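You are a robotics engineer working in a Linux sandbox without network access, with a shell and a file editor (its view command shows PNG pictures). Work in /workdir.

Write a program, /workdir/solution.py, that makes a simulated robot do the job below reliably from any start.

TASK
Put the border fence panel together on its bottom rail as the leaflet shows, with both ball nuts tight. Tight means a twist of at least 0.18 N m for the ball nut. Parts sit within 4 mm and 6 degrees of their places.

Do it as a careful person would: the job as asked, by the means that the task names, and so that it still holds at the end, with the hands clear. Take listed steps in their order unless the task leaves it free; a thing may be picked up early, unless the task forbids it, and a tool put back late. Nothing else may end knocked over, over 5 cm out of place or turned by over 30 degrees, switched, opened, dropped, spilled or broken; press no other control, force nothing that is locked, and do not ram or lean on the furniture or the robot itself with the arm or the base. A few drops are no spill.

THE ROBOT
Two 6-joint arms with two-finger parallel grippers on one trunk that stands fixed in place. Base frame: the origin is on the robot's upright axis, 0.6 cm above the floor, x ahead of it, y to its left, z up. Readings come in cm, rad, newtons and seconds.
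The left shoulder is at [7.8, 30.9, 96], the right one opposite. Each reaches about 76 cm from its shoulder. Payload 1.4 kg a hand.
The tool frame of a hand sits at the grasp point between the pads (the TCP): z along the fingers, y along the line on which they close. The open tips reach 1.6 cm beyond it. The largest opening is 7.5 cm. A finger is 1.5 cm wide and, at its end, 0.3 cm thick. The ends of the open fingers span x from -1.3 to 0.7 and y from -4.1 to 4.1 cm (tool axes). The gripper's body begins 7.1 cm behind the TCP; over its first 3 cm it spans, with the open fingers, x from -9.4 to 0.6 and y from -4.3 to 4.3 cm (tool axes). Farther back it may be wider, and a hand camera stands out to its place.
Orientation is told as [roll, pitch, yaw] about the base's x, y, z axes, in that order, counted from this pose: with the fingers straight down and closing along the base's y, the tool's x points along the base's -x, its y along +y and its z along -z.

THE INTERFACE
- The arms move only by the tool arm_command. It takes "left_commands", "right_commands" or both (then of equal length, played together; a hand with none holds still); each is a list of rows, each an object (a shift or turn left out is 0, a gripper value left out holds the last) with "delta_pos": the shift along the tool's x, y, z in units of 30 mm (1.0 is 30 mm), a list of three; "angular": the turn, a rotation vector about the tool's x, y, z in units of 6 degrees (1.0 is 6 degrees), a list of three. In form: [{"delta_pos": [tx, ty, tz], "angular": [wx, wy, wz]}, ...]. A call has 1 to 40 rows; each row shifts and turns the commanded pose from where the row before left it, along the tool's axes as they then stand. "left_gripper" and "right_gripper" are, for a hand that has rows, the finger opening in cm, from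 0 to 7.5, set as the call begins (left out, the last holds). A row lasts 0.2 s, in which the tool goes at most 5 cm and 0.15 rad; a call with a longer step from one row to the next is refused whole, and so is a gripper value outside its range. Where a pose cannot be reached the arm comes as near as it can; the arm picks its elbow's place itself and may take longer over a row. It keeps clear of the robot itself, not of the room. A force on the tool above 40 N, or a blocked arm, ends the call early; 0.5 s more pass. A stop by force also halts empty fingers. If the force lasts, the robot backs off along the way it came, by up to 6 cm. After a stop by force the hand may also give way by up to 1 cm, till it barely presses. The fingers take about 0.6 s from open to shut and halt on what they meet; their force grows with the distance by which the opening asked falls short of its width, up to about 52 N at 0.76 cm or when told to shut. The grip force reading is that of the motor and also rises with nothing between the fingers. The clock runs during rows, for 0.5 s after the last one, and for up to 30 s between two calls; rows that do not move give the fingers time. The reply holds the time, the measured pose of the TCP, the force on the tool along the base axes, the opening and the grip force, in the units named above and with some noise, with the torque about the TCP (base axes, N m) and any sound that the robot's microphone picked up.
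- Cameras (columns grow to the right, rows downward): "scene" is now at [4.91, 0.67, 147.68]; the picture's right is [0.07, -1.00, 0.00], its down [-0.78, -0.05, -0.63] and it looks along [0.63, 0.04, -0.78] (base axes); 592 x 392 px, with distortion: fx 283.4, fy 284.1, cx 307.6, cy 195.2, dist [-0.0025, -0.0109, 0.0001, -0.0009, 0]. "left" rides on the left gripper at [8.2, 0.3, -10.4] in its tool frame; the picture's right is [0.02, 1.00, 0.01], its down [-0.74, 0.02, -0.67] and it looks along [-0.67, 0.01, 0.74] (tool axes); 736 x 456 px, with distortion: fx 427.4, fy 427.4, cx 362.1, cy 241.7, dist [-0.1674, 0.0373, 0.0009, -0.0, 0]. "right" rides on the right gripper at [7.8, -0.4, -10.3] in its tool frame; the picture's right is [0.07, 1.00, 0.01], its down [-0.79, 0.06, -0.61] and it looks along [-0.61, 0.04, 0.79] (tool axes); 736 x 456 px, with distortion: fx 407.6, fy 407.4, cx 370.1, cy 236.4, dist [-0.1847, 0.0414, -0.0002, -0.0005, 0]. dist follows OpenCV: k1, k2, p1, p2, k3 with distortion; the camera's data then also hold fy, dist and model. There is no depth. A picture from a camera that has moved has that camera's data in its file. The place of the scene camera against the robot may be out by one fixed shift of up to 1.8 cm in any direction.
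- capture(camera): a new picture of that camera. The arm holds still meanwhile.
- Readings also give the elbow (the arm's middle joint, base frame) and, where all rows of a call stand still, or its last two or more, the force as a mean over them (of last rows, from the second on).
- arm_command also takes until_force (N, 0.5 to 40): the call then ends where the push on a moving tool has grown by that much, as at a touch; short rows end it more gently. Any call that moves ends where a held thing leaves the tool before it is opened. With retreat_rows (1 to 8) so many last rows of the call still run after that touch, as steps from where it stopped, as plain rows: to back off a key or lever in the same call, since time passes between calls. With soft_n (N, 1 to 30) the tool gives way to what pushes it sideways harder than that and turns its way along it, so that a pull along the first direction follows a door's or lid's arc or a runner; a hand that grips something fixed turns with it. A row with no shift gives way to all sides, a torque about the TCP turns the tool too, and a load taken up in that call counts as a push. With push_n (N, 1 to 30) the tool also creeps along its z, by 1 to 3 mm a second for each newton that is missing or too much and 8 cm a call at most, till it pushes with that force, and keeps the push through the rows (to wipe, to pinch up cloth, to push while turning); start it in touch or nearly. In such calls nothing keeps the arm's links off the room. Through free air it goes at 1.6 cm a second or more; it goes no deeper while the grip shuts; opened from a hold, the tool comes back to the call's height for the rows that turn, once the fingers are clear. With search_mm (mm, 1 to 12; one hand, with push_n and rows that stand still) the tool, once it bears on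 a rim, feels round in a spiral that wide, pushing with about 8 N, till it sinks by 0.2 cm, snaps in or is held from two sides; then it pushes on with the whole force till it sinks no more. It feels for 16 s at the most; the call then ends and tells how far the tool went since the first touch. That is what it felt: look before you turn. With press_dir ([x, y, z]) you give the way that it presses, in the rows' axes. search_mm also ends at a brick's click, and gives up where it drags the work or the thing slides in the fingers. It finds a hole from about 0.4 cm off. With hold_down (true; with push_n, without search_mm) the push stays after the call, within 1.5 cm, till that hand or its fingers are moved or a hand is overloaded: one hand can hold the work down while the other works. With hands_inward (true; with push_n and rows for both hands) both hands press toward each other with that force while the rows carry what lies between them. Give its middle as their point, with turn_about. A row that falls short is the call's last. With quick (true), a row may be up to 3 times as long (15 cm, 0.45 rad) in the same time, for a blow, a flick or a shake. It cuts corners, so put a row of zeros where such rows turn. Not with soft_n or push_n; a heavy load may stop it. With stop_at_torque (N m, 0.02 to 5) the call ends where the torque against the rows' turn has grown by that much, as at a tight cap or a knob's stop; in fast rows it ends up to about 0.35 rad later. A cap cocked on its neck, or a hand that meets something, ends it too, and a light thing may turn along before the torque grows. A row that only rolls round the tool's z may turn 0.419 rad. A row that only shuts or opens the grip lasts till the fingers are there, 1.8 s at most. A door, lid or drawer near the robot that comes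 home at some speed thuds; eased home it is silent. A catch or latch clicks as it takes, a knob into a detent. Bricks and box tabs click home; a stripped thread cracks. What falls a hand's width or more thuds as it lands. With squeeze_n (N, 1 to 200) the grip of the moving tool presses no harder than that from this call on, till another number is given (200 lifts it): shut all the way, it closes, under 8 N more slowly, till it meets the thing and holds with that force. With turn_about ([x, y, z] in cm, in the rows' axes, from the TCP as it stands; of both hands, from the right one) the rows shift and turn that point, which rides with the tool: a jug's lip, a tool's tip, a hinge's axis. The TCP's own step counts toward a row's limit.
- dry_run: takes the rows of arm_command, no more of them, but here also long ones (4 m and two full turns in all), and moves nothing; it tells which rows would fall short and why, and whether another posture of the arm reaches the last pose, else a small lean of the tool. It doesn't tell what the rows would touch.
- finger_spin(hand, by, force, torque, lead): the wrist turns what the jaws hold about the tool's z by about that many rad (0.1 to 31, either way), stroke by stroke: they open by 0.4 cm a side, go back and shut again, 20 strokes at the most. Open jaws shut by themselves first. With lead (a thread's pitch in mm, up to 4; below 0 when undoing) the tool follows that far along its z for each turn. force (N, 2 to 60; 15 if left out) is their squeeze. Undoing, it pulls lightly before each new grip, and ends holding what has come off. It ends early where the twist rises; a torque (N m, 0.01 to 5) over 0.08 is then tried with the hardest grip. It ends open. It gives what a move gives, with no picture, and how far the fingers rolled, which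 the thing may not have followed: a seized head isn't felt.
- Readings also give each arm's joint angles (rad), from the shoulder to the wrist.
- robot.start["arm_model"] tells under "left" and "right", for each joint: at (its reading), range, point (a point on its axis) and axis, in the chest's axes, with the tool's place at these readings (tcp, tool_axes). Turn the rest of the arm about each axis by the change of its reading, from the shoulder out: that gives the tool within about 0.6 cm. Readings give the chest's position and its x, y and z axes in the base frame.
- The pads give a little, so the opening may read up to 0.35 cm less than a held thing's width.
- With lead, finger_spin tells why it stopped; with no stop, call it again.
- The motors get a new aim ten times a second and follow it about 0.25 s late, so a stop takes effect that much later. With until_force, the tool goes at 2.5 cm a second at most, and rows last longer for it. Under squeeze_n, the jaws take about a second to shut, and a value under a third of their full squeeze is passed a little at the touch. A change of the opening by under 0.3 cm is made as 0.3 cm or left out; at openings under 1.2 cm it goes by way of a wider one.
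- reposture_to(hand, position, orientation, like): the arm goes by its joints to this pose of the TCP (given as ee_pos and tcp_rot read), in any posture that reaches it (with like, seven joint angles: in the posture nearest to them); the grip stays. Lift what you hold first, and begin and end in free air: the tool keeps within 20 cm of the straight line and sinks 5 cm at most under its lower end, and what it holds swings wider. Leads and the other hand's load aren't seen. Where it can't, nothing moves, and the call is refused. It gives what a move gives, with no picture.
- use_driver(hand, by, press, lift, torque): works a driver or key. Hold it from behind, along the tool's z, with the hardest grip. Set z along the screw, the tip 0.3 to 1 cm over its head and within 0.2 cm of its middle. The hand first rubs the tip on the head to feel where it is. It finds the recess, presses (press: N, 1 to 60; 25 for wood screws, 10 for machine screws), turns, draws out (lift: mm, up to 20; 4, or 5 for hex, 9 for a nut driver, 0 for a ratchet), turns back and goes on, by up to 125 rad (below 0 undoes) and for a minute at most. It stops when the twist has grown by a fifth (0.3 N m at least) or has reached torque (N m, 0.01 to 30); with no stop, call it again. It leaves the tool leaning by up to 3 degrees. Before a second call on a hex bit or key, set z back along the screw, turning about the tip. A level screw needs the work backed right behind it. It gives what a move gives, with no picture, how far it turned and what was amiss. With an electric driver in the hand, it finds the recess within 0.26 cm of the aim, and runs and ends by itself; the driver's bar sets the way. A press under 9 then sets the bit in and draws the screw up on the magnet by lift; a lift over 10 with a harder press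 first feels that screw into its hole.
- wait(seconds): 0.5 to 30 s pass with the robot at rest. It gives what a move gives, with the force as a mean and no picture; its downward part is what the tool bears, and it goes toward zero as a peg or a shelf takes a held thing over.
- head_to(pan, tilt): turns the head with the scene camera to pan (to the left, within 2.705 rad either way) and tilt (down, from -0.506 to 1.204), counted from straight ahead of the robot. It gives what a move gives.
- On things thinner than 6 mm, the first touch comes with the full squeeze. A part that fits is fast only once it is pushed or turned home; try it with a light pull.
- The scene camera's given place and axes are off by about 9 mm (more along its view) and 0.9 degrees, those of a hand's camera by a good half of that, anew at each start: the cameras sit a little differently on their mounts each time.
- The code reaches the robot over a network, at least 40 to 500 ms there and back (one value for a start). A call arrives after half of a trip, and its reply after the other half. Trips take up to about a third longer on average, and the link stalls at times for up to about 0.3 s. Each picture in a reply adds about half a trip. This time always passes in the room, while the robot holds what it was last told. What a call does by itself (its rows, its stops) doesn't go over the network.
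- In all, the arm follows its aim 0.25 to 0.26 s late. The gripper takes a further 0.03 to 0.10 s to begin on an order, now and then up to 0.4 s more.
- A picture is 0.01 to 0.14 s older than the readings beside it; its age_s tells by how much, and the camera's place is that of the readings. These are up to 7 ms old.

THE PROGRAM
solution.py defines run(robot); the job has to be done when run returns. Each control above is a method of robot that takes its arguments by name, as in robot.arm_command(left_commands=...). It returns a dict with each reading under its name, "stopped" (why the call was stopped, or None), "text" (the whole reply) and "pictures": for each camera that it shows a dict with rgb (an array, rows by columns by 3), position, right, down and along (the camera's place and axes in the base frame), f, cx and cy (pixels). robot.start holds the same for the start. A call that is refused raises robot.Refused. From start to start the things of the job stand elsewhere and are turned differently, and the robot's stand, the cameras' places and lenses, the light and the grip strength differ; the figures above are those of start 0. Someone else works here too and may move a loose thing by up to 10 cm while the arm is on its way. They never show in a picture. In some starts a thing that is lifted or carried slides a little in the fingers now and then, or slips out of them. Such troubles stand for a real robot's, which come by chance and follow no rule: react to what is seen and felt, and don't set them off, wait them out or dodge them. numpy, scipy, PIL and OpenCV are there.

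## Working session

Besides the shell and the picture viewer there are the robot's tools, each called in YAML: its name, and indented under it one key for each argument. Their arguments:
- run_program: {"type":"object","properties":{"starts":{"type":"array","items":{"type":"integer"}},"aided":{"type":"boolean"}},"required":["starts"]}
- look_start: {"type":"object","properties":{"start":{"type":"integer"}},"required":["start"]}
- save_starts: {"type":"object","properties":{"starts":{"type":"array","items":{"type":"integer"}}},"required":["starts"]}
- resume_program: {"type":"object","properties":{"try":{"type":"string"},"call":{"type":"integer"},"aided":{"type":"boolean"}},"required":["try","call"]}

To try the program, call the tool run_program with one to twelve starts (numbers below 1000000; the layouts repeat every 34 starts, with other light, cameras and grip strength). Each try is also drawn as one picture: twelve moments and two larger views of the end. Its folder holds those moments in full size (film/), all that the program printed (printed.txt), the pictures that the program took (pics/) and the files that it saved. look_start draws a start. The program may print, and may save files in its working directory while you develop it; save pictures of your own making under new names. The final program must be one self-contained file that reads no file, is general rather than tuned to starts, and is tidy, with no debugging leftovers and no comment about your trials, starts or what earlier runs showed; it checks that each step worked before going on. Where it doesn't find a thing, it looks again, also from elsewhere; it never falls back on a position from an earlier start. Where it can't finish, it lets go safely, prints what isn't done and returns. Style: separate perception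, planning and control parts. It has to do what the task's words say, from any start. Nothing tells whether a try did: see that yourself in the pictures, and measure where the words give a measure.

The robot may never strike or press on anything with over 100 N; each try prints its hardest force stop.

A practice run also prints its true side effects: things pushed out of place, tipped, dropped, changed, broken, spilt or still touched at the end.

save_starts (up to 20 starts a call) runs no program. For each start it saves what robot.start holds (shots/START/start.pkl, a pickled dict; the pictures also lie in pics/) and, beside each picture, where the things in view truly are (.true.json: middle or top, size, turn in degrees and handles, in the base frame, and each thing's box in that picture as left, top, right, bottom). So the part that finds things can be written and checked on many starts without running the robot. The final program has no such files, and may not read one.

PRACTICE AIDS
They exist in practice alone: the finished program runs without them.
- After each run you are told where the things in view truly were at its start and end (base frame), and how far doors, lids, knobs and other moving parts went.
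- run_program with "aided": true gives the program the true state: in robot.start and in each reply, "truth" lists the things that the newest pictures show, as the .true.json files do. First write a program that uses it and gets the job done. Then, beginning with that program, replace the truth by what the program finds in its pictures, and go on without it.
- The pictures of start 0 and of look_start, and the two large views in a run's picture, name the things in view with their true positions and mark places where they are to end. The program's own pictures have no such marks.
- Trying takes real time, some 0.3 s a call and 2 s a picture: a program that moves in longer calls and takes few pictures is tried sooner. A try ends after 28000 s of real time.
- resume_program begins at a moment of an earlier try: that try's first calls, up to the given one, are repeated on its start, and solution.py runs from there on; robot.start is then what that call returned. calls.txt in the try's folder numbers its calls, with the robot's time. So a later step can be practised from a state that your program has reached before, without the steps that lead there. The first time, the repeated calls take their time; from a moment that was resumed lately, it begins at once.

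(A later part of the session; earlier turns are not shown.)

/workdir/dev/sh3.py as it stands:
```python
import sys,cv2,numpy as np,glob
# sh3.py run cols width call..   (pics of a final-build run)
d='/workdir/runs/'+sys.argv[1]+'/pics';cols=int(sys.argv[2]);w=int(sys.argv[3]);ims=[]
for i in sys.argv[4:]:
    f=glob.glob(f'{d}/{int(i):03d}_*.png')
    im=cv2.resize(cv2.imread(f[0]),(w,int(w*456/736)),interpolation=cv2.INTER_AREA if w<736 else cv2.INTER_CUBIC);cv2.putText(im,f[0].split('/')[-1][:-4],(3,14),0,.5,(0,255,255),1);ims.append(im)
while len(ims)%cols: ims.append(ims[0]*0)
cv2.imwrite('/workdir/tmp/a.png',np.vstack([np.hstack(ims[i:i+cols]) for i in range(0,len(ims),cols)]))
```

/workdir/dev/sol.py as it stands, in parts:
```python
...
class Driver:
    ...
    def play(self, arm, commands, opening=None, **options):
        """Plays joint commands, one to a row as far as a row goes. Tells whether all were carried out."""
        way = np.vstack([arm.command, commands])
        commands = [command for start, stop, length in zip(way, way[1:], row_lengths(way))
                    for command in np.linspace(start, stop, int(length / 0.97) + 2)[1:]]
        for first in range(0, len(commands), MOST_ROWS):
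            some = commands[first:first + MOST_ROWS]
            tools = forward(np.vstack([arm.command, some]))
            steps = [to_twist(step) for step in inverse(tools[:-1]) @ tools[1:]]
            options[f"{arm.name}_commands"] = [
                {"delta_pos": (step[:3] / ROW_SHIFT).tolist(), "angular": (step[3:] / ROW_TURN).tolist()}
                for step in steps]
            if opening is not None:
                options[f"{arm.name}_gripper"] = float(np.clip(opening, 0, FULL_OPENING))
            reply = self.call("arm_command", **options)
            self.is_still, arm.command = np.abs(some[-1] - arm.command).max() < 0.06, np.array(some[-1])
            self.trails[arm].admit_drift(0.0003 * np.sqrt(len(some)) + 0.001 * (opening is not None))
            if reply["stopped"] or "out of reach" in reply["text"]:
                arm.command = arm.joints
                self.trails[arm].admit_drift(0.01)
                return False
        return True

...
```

```bash
cd /workdir/dev; sed -n 100,270p src/20_outline.py
```

```text
class Screen:
    """What may stand between a camera and the thing it looks at, in the camera's axes."""

    def __init__(self, solids=(), spheres=None):
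        self.solids = [(inverse(frame), slabs, margin) for frame, slabs, margin in solids]
        self.spheres = np.zeros((0, 4)) if spheres is None else spheres

    def hides(self, points):
        hidden = np.zeros(len(points), bool)
        for to_local, slabs, margin in self.solids:
            enter, leave = slab_crossings(to_local[:3, 3], apply(to_local, points), slabs, margin)
            hidden |= ((enter < leave) & (enter < 1) & (leave > 0)).any(axis=1)
        centres, radii = self.spheres[:, :3], self.spheres[:, 3]
        along = np.clip(points @ centres.T / (norm(points) ** 2)[:, None], 0, 1)
        return hidden | (norm(along[..., None] * points[:, None] - centres) < radii).any(axis=1)


@dataclass
class Fit:
    """A fitted outline: evidence on [twist, log size] in information form, and its quality."""
    change: np.ndarray
    information: np.ndarray
    pull: np.ndarray
    support: float
    surprise: float
    shown: float
    rows: np.ndarray = None
    floor: np.ndarray = None

    @property
    def merit(self):
        return self.support - 0.004 * self.surprise


class OutlineFitter:
    """Finds a shape in a picture near a predicted pose, within that pose's covariance."""

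    def __init__(self, picture, shape, frame, size, covariance, screen):
        self.picture, self.shape, self.frame, self.size, self.screen = picture, shape, frame, size, screen
        spread, axes = np.linalg.eigh(covariance)
        self.root = axes * np.sqrt(np.maximum(spread, 1e-14))
        self.spacing, self.shown = 4.0, 0.0

    def placed(self, change):
        return self.frame @ from_twist(change), self.size * np.exp(change[6])

    def outline(self, change):
        """Visible outline points in the shape's own axes, and their picture normals."""
        shape, (frame, size) = self.shape, self.placed(change)
        eye = inverse(frame)[:3, 3] / size
        facing = np.einsum("eij,ej->ei", shape.normals, unit(eye - shape.ends[:, 0]))
        edges = np.flatnonzero(np.where(shape.is_rim, facing[:, 0] > 0.25, facing.prod(axis=1) < 0))
        ends = self.picture.project(apply(frame, shape.ends[edges] * size))
        lengths = np.minimum(norm(ends[:, 1] - ends[:, 0]), 900) * np.where(shape.is_rim[edges], 1.5, 1) + 1e-6
        self.spacing = np.clip(lengths.sum() / 90, 1.2, 4.0)
        marks = np.r_[0, np.cumsum(lengths)]
        stations = np.arange(self.spacing / 2, marks[-1], self.spacing)
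        index = np.searchsorted(marks, stations) - 1
        edges, length = edges[index], lengths[index]
        share = 0.5 + ((stations - marks[index]) / length - 0.5) * np.where(length > 6, 1 - 3 / length, 1)
        start, run = shape.ends[edges, 0], shape.ends[edges, 1] - shape.ends[edges, 0]
        points = start + share[:, None] * run
        rim = shape.is_rim[edges]
        outward = np.where(rim[:, None], shape.normals[edges, 1], shape.normals[edges].sum(axis=1))
        plane = unit(np.cross(run, start - eye))
        plane *= np.sign((plane * outward).sum(axis=1))[:, None]
        beside = points + plane * (1.5 * norm(points - eye) / self.picture.focal)[:, None]
        enter, leave = slab_crossings(eye, beside, shape.slabs)
        crossed = (enter < leave) & (np.arange(len(shape.slabs)) != shape.owner[edges, None])
        keep = ~(crossed & ((enter < 1) | ~(rim[:, None] | shape.is_motley))).any(axis=1)
        seen = apply(frame, points * size)
        whole = keep.sum()
        keep &= self.picture.shows(seen)
        keep[keep] = ~self.screen.hides(seen[keep])
        self.shown = keep.sum() / max(whole, 1)
        return points[keep], unit((plane[keep] @ frame[:3, :3].T)[:, :2])

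    def flow(self, change, points):
        """Pixels of the points, and how they move with the whitened unknowns."""
        frame, size = self.placed(change)
        points = points * size
        seen = apply(frame, points)
        lens = np.zeros((len(points), 2, 3))
        lens[:, 0, 0] = lens[:, 1, 1] = 1
        lens[:, :, 2] = -seen[:, :2] / seen[:, 2:]
        slide = (lens * (self.picture.focal / seen[:, 2, None, None])) @ frame[:3, :3]
        rates = np.concatenate([slide, np.cross(points[:, None], slide), slide @ points[..., None]], axis=2)
        return self.picture.project(seen), rates @ self.root

    def coarse_guesses(self, points, normals):
        """Random search over the covariance, on edge maps that get sharper each round."""
        some = np.searchsorted(np.cumsum(emphasis(normals)), np.linspace(0.005, 0.995, min(90, len(points))))
        normals = normals[some]
        pixels, rates = self.flow(np.zeros(7), points[some])
        _, spread, ways = np.linalg.svd(np.einsum("ni,nik->nk", normals, rates), full_matrices=False)
        spread /= np.sqrt(len(some))
        if spread[0] < 0.8:
            return [np.zeros(7)]
        margin = 4 * norm(rates).max() + 8
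        limit = np.array(self.picture.valid.shape[::-1])
        low = np.clip(pixels.min(axis=0) - margin, 0, limit - 8).astype(int)
        high = np.clip(pixels.max(axis=0) + margin, low + 8, limit).astype(int)
        maps = np.pad(self.picture.edge_maps(low, high), ((0, 0), (1, 1), (1, 1)))
        direction = np.round(np.arctan2(normals[:, 1], normals[:, 0]) / np.pi * EDGE_DIRECTIONS).astype(int)
        flat_rates = rates.reshape(-1, 7).T.astype(np.float32)

        def cells(blur):
            return np.prod(np.maximum(1, 3.5 * spread / (blur + 0.7)))

        blur = next((b for b in (0, 1, 2, 3, 4, 6) if cells(b) < 5000), 8)
        random = np.random.default_rng(0)
        guesses = random.normal(0, 1.3, (int(np.clip(4 * cells(blur), 200, 30000)), 7)) * (spread > 0.3 * blur + 0.2)
        while True:
            wide = np.array([cv2.dilate(m, np.ones((2 * blur + 1,) * 2)) for m in maps])
            moved = ((guesses @ ways).astype(np.float32) @ flat_rates).reshape(len(guesses), -1, 2)
            spots = (moved + (pixels - low + 1.5).astype(np.float32)).astype(np.int32)
            merit = wide[direction % EDGE_DIRECTIONS, spots[..., 1].clip(0, wide.shape[1] - 1),
                         spots[..., 0].clip(0, wide.shape[2] - 1)].mean(axis=1) - 0.003 * norm(guesses) ** 2
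            guesses = guesses[np.argsort(-merit)[:100]]
            if blur == 0:
                break
            stir = np.minimum(0.5 * (blur + 0.5) / (spread + 1e-9), 0.7) * (spread > 0.2)
            guesses = np.r_[guesses, np.repeat(guesses, 25, axis=0) + random.normal(0, 1, (2500, 7)) * stir]
            blur //= 2
        distinct = []
        for guess in guesses:
            if all(norm((guess - other) * spread) > 2.5 for other in distinct):
                distinct.append(guess)
        return [guess @ ways for guess in distinct[:3]]

    def refine(self, whitened):
        """Robust Gauss-Newton steps on the distances between outline and picture edges."""
        unknowns = np.r_[whitened, 0]
        for step, reach in enumerate((4, 3, 2.5, 2, 2)):
            change = self.root @ unknowns[:7]
            if step in (0, 2):
                points, normals = self.outline(change)
                if len(points) < 12:
                    return None
            pixels, rates = self.flow(change, points)
            rates = np.c_[np.einsum("ni,nik->nk", normals, rates), np.full(len(points), OUTLINE_BIAS)]
            distance, trust = self.picture.find_edges(pixels, normals, reach)
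            target = distance + rates @ unknowns
            for _ in range(4):
                miss = target - rates @ unknowns
                weight = trust / (1 + (miss / (0.4 * reach)) ** 2) ** 2 * self.spacing / (4 * EDGE_NOISE ** 2)
                information, pull = (rates.T * weight) @ rates, (rates.T * weight) @ target
                unknowns = np.linalg.solve(information + np.eye(8), pull)
        support = emphasis(normals) @ (trust * np.exp(-0.5 * ((target - rates @ unknowns) / 0.7) ** 4))
        via_bias = information[:7, 7] / (information[7, 7] + 1)
        information, pull = information[:7, :7] - np.outer(via_bias, information[7, :7]), pull[:7] - via_bias * pull[7]
        unroot = np.linalg.inv(self.root)
        return Fit(self.root @ unknowns[:7], unroot.T @ information @ unroot, unroot.T @ pull,
                   support, unknowns @ unknowns, self.shown)

    def promise(self):
        """The information on the twist that a picture from here would give."""
        points, normals = self.outline(np.zeros(7))
        if len(points) < 25:
            return np.zeros((6, 6))
        rates = np.einsum("ni,nik->nk", normals, self.flow(np.zeros(7), points)[1]) @ np.linalg.inv(self.root)
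        rates = (rates - rates.mean(axis=0))[:, :6]
        return rates.T @ rates * self.spacing / (8 * EDGE_NOISE ** 2)

    def fit(self):
        """The best fit, or None where too little of the shape is in view."""
        points, normals = self.outline(np.zeros(7))
        if len(points) < 20:
            return None
        fits = [self.refine(guess) for guess in self.coarse_guesses(points, normals)]
        return max(filter(None, fits), key=lambda fit: fit.merit, default=None)
```

```bash
cd /workdir/dev; python3 sh3.py 045_start38 3 640 255 317 326 329 334 337 ; sed -n 314,356p ../runs/045_start38/calls.txt | tr '\n' ';' | sed 's/arm_command//g'
```

```text
314 613.7 s ;315 614.0 s capture;316 619.7 s ;317 620.6 s ;318 620.8 s capture;319 624.8 s ;320 625.7 s ;321 625.9 s capture;322 628.0 s ;323 629.1 s ;324 630.2 s ;325 631.5 s ;326 632.6 s ;327 633.7 s ;328 636.9 s ;329 642.4 s ;330 644.1 s ;331 644.3 s capture;332 646.9 s ;333 647.8 s ;334 648.0 s capture;335 650.5 s ;336 651.4 s ;337 651.6 s capture;338 653.7 s ;339 654.9 s ;340 656.0 s ;341 657.1 s ;342 658.2 s ;343 659.4 s ;344 662.5 s ;345 668.0 s ;346 669.8 s ;347 670.0 s capture;348 672.9 s ;349 673.8 s ;350 674.0 s capture;351 677.4 s ;352 678.4 s ;353 678.6 s capture;354 680.7 s ;355 681.8 s ;356 682.9 s ;
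```

View /workdir/tmp/a.png

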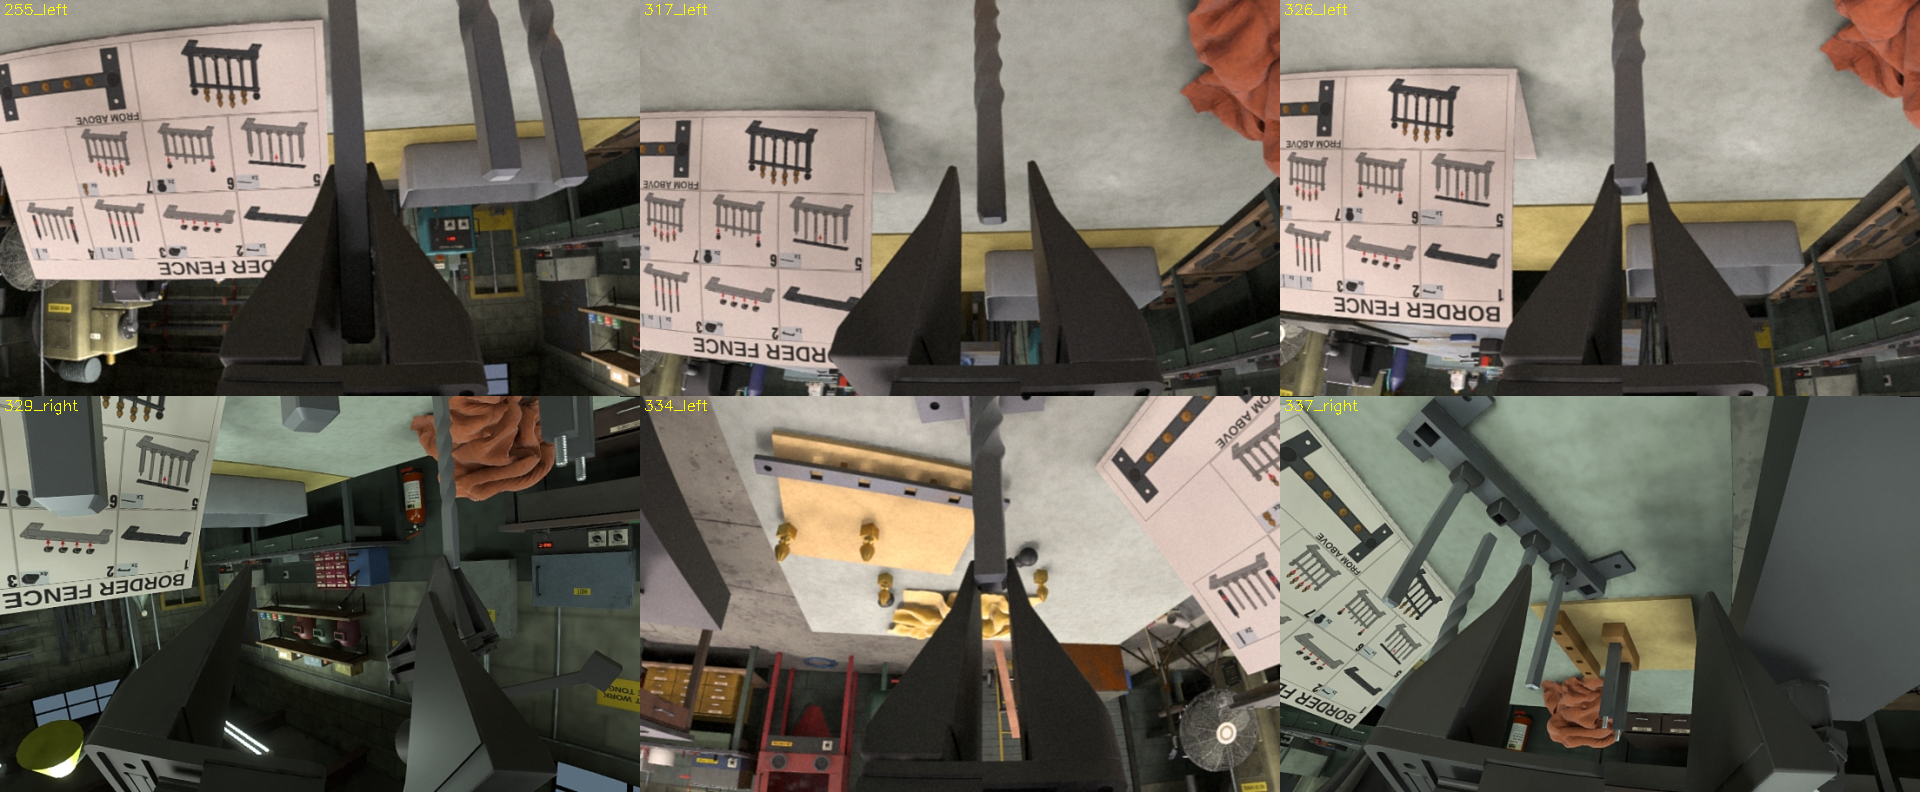

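```bash
cd /workdir/dev; sed -n 1,215p src/52_moves.py
```

```text
# =============================================================================
# Planning: grasps, and moves from one place to another
# =============================================================================

TILTS = np.arange(-50, 101, 6) * DEG
FINGERTIP = 1.62
EASY_MOVE, HARD_GRASP = 3.0, 6.0
STROKE_STEP, STROKE_OPENING = 0.135, 5.2
RAKE_GAP, RAKE_OPENINGS = 0.5, (0, 1.3)
FIRST_TURNS = -np.arange(0, 1.21, 0.1)
HAND_BULGES = np.array([(9.2, 0, -11.5), (-8.0, 0, -7.1), (-4.4, 0, -18)])

# Where a part may be gripped: x and z on the part, and the drawback of that spot.
GRIP_SPOTS = {
    SHOE: [(0, 0.6, 0)],
    PLAIN: [(0, 18.2, 0.2), (0, 16.5, 0.1), (0, 14.0, 0), (0, 10.5, 0)],
    TWISTED: [(0, 20.2, 0.2), (0, 18.5, 0.1), (0, 16.8, 0)],
    POST: [(0, 14.8, 0.1), (0, 13.0, 0), (0, 10.5, 0)],
    TOP_RAIL: [(x, z, (x / 4) ** 2 + 2 * (z > 1)) for x in (0, -1, 1, -2, 2, -4, 4, -6, 6) for z in (0.4, 1.5)],
    NUT: [(0, BALL_HEIGHT, 0)],
    FINIAL: [(0, 1.2, 0), (0, 4.1, 2.5)],
}


@dataclass(eq=False)
class Seat:
    """Where the leaflet wants a part: along the bottom rail, with its foot this high over the bench.
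    It comes straight down from a rise above that."""
    kind: Kind
    x: float
    z: float
    rise: float

    def stations(self, world):
        """The top rail's holes leave it room to go on aslant, which is easier to reach."""
        slants = np.array([0, 3, -3, 5, -5, 7, -7] if self.kind is TOP_RAIL else [0]) * DEG
        return [Station(world.on_rail(self.x, self.z) @ turn(Z, yaw) @ turn(X, slant), self.rise, self, 130 * slant ** 2)
                for yaw in np.arange(0, 6.28, self.kind.period) for slant in slants]

    def height_of(self, part):
        return apply(inverse(part.world.on_rail(self.x, self.z)), part.point())[Z]

    def misfit(self, part):
        """How far a part is off this seat, as a share of what will do. A nut sits higher till it is tight."""
        place = inverse(part.world.on_rail(self.x, self.z)) @ part.pose
        yaw = wrap(heading(place), self.kind.period) * (self.kind is not NUT)
        play = 0.3 + 0.03 * max(self.z - RAIL_TOP, 0)
        rise = 1.4 if self.kind is NUT and not part.is_tight else 0.3
        return max(norm(place[:2, 3]) / play, abs(place[2, 3]) / rise, lean(place) / (5 * DEG), abs(yaw) / (8 * DEG))


PICKETS = list(zip((PLAIN, TWISTED, TWISTED, PLAIN), PICKET_PLACES))
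SHORT_FIRST = sorted(PICKETS, key=lambda picket: picket[0] is TWISTED)
LEAFLET_STEPS = [
    [Seat(SHOE, x, RAIL_TOP, 3) for x in PICKET_PLACES],
    [Seat(kind, x, HOLE_FLOOR, 7) for kind, x in SHORT_FIRST],
    [Seat(POST, x, HOLE_FLOOR, 6) for x in POST_PLACES],
    [Seat(TOP_RAIL, 0, HOLE_FLOOR + POST_SHOULDER, 7.5)],
    [Seat(NUT, x, HOLE_FLOOR + POST_SHOULDER + TOP_RAIL_THICKNESS, 4) for x in POST_PLACES],
    [Seat(FINIAL, x, HOLE_FLOOR + kind.shape.extent[2] - SOCKET_DEPTH, 4) for kind, x in SHORT_FIRST],
]


@dataclass
class Station:
    """A pose of a part, how far the part moves straight up or down there, and the seat that this is, if any."""
    pose: np.ndarray
    rise: float
    seat: Seat = None
    drawback: float = 0.0


@dataclass
class Holds:
    """Tool poses in a part's axes, their drawbacks, and how wide the fingers open for them."""
    poses: np.ndarray
    drawbacks: np.ndarray
    opening: float


@dataclass
class Move:
    """One pick and place, or one shove along the bench. The hold is the tool's pose in the part's axes.
    The part is bound for one of the seats, now or by further moves; with none it is only put aside."""
    part: Part
    arm: Arm
    hold: np.ndarray
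    opening: float
    target: Station
    cost: float
    seats: tuple = ()
    is_shove: bool = False


def cheapest(moves):
    return min((move for move in moves if move and np.isfinite(move.cost)), key=lambda move: move.cost, default=None)


def lift_of(kind):
    return 5.0 if kind in BARS else 3.5


def spine_of(kind):
    """Points along a part's longest axis."""
    extent = kind.shape.extent
    return kind.shape.centre + np.outer(np.linspace(-0.5, 0.5, 30), extent * np.eye(3)[extent.argmax()])


def holds_across(world, kind, place, closings):
    """Tool poses in the axes of a part that has this pose, with the fingers closing in these directions."""
    holds, drawbacks = [np.zeros((0, 4, 4))], [np.zeros(0)]
    for closing, (x, z, drawback) in itertools.product(closings, GRIP_SPOTS[kind]):
        along_axis = abs(closing @ place[:3, 2])
        if max(abs(closing[2]), along_axis) < 0.6:
            spot = apply(place, np.array([x, 0, z]) * world.size)
            fingertips = spot + np.outer((-1, 0, 1), closing) * (kind.width / 2 + 1) * (kind in (NUT, FINIAL))
            height = spot[2] - (place[2, 3] if kind is SHOE and lean(place) < 0.6 else world.support(fingertips).max())
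            depth = np.clip(FINGERTIP + 0.25 - height, 0.4, 1.3)
            lift = np.maximum((FINGERTIP - depth) * np.cos(TILTS) + 0.45 * np.abs(np.sin(TILTS)) + 0.2 - height, 0)
            front = unit(np.cross(UP, closing))
            upright = pose(np.c_[front, closing, np.cross(front, closing)], spot)
            holds.append(inverse(place) @ shift(z=lift) @ upright @ turn(Y, -TILTS) @ shift(z=-depth))
            drawbacks.append(drawback + 3 * along_axis + 0.1 * (TILTS - 0.5) ** 2)
    holds, drawbacks = np.concatenate(holds), np.concatenate(drawbacks)
    x, _, z = np.moveaxis((inverse(holds)[:, None] @ shift(*spine_of(kind).T * world.size))[..., :3, 3], -1, 0)
    is_clear = ~((z < np.where(x < 2, PALM + 0.6, PALM - 2 * (kind is TOP_RAIL))) & (x > -11) & (x < 11)).any(axis=1)
    return holds[is_clear], drawbacks[is_clear]


def possible_holds(world, kind, place):
    """By the faces with the fingers wide or narrow and, for small things, also over the corners."""
    width, around = kind.width * world.size, turn(Z, np.arange(24) * 15 * DEG)[:, :3, 1]
    level = apply(turn(Z, np.arctan2(place[1, 2], place[0, 2])), around)
    poses, drawbacks = holds_across(world, kind, place, level if kind is NUT else around[::6] @ place[:3, :3].T)
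    if kind is TOP_RAIL:
        poses, drawbacks = (each[np.abs(poses[:, 0, 1]) < 0.5] for each in (poses, drawbacks))
    holds = [Holds(poses, drawbacks, width + 1.6), Holds(poses, drawbacks + 0.6, width + 0.9)]
    if kind in (SHOE, FINIAL):
        poses, drawbacks = holds_across(world, kind, place, np.delete(around, np.s_[::6], 0) @ place[:3, :3].T)
        holds.append(Holds(poses, drawbacks + 1.5, 1.33 * width + 0.9))
    return holds


def jostled(kind, holds, times=40):
    """Many holds that are a little off these, for parts that are hard to get at."""
    poses, drawbacks = np.repeat(holds.poses, times, axis=0), np.repeat(holds.drawbacks, times)
    shares = np.random.default_rng().uniform(-1, 1, (6, len(poses)))
    (x, y, z), angles = shares[:3] * [[0.35], [0.25], [0.15]], shares[3:] * (0.4 if kind is NUT else 0.12)
    swings = turn(X, angles[X]) @ turn(Y, angles[Y]) @ turn(Z, angles[Z])
    return Holds(poses @ shift(x, y, z + 0.8) @ swings @ shift(z=-0.8), drawbacks + 0.7 + 0.4 * norm(shares.T) ** 2, holds.opening)


def low_attitudes(world, part, count=700):
    """Tool poses, about the fingertips, in which some hand can reach down to a part without touching the bench."""
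    yaws, tilts, rolls = np.random.default_rng().uniform((-np.pi, -0.7, -1.5), (np.pi, 1.2, 1.5), (80 * count, 3)).T
    attitudes = tool_axes(yaws, tilts) @ turn(Z, rolls) @ shift(z=-FINGERTIP)
    attitudes = attitudes[(attitudes[:, Z, :3] @ HAND_BULGES.T + attitudes[:, Z, 3:]).min(axis=1) > 1]
    room = np.max([arm.joint_room(arm.solve(shift(*part.centre) @ attitudes)) for arm in world.arms.values()], axis=0)
    return attitudes[room > 0][:count]


def rakes(part, way, opening, attitudes):
    """Holds that set the fingertips down close behind a part, to shove it this way.
    They should meet it low down and on a broad front."""
    course = pose(np.c_[way, np.cross(UP, way), UP], np.r_[part.centre[:2], part.world.support(part.centre)])
    asides, heights = np.random.default_rng().uniform((-0.6, 0.35), (0.6, 1), (len(attitudes), 2)).T
    tools = shift(0, asides, heights) @ pose(course[:3, :3].T) @ attitudes
    sections = np.linspace(FINGER_SECTIONS[3:-1], FINGER_SECTIONS[4:], 6).reshape(-1, 5)
    fingers = np.array([(x, side * (opening / 2 + y), z) for z, back, front, inner, outer in sections
                        for x in np.linspace(back, front, 4) for y in (inner, outer) for side in (1, -1)])
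    tools[:, Z, 3] += heights - (tools[:, Z, :3] @ fingers.T + tools[:, Z, 3:]).min(axis=1)
    ahead, aside, high = np.moveaxis(tools[:, :3, :3] @ fingers.T + tools[:, :3, 3:], 1, 0)
    skin = apply(inverse(course) @ part.pose, np.linspace(*part.shape.ends.swapaxes(0, 1), 6).reshape(-1, 3) * part.size)
    levels = np.arange(0, 7, 0.1)
    rear = (skin[:, X] + 6 * np.maximum(np.abs(skin[:, Z] - levels[:, None]) - 0.1, 0)).min(axis=1)
    overlaps = np.where(np.abs(aside) < 1.8, ahead - np.interp(high, levels, rear), -9)
    touching = np.where(overlaps > overlaps.max(axis=1, keepdims=True) - 0.2, aside, np.nan)
    flank = np.minimum(np.nanmax(touching, axis=1), -np.nanmin(touching, axis=1))
    drawbacks = 4 * np.maximum(0.8 - flank, 0) + np.maximum(overlaps.max(axis=1) + rear.min() - 0.6, 0) + 2 * heights - 0.7
    poses = inverse(part.pose) @ course @ shift(x=-overlaps.max(axis=1) - RAKE_GAP) @ tools
    return Holds(poses[drawbacks < 5], drawbacks[drawbacks < 5], opening)


def standoff(kind, tools):
    """The poses from which the open hand comes to these grasps, and to which it withdraws."""
    if kind in BARS:
        return tools @ shift(z=-4.5)
    return shift(z=2.5 if kind is FINIAL else 1.5) @ tools @ shift(z=-3.0)


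def swung(tool, point, axis, angles):
    """The tool pose turned by each of the angles about an axis through a point."""
    swings = np.array([from_twist(np.r_[0, 0, 0, angle * axis]) for angle in angles])
    return shift(*point) @ swings @ shift(*-point) @ tool


def spiral(tool, point, radius, swing):
    """Tool poses that spiral out from this one and back, swinging about the upright through a point."""
    rows = np.arange(1, 25)
    growth = np.minimum(rows / 17, (rows[-1] - rows) / 5).clip(0, 1)
    offsets = shift(radius * growth * np.cos(1.0 * rows), radius * growth * np.sin(1.0 * rows))
    return offsets @ swung(tool, point, UP, swing * growth * np.sin(0.6 * rows))


def corner_first(tool, point, diagonal):
    """Tool poses that dip one corner of a blunt foot into its hole, slide it home and set it upright."""
    rows = np.arange(20)
    along = np.interp(rows, (4, 10), (-0.4, 0.05))
    height = np.interp(rows, (0, 4, 12, 19), (0.7, 0, 0, -0.4))
    tilt = np.interp(rows, (10, 17), (0.13, 0))
    return shift(*(np.outer(diagonal, along) + np.outer(UP, height))) @ swung(tool, point, np.cross(UP, diagonal), tilt)
```

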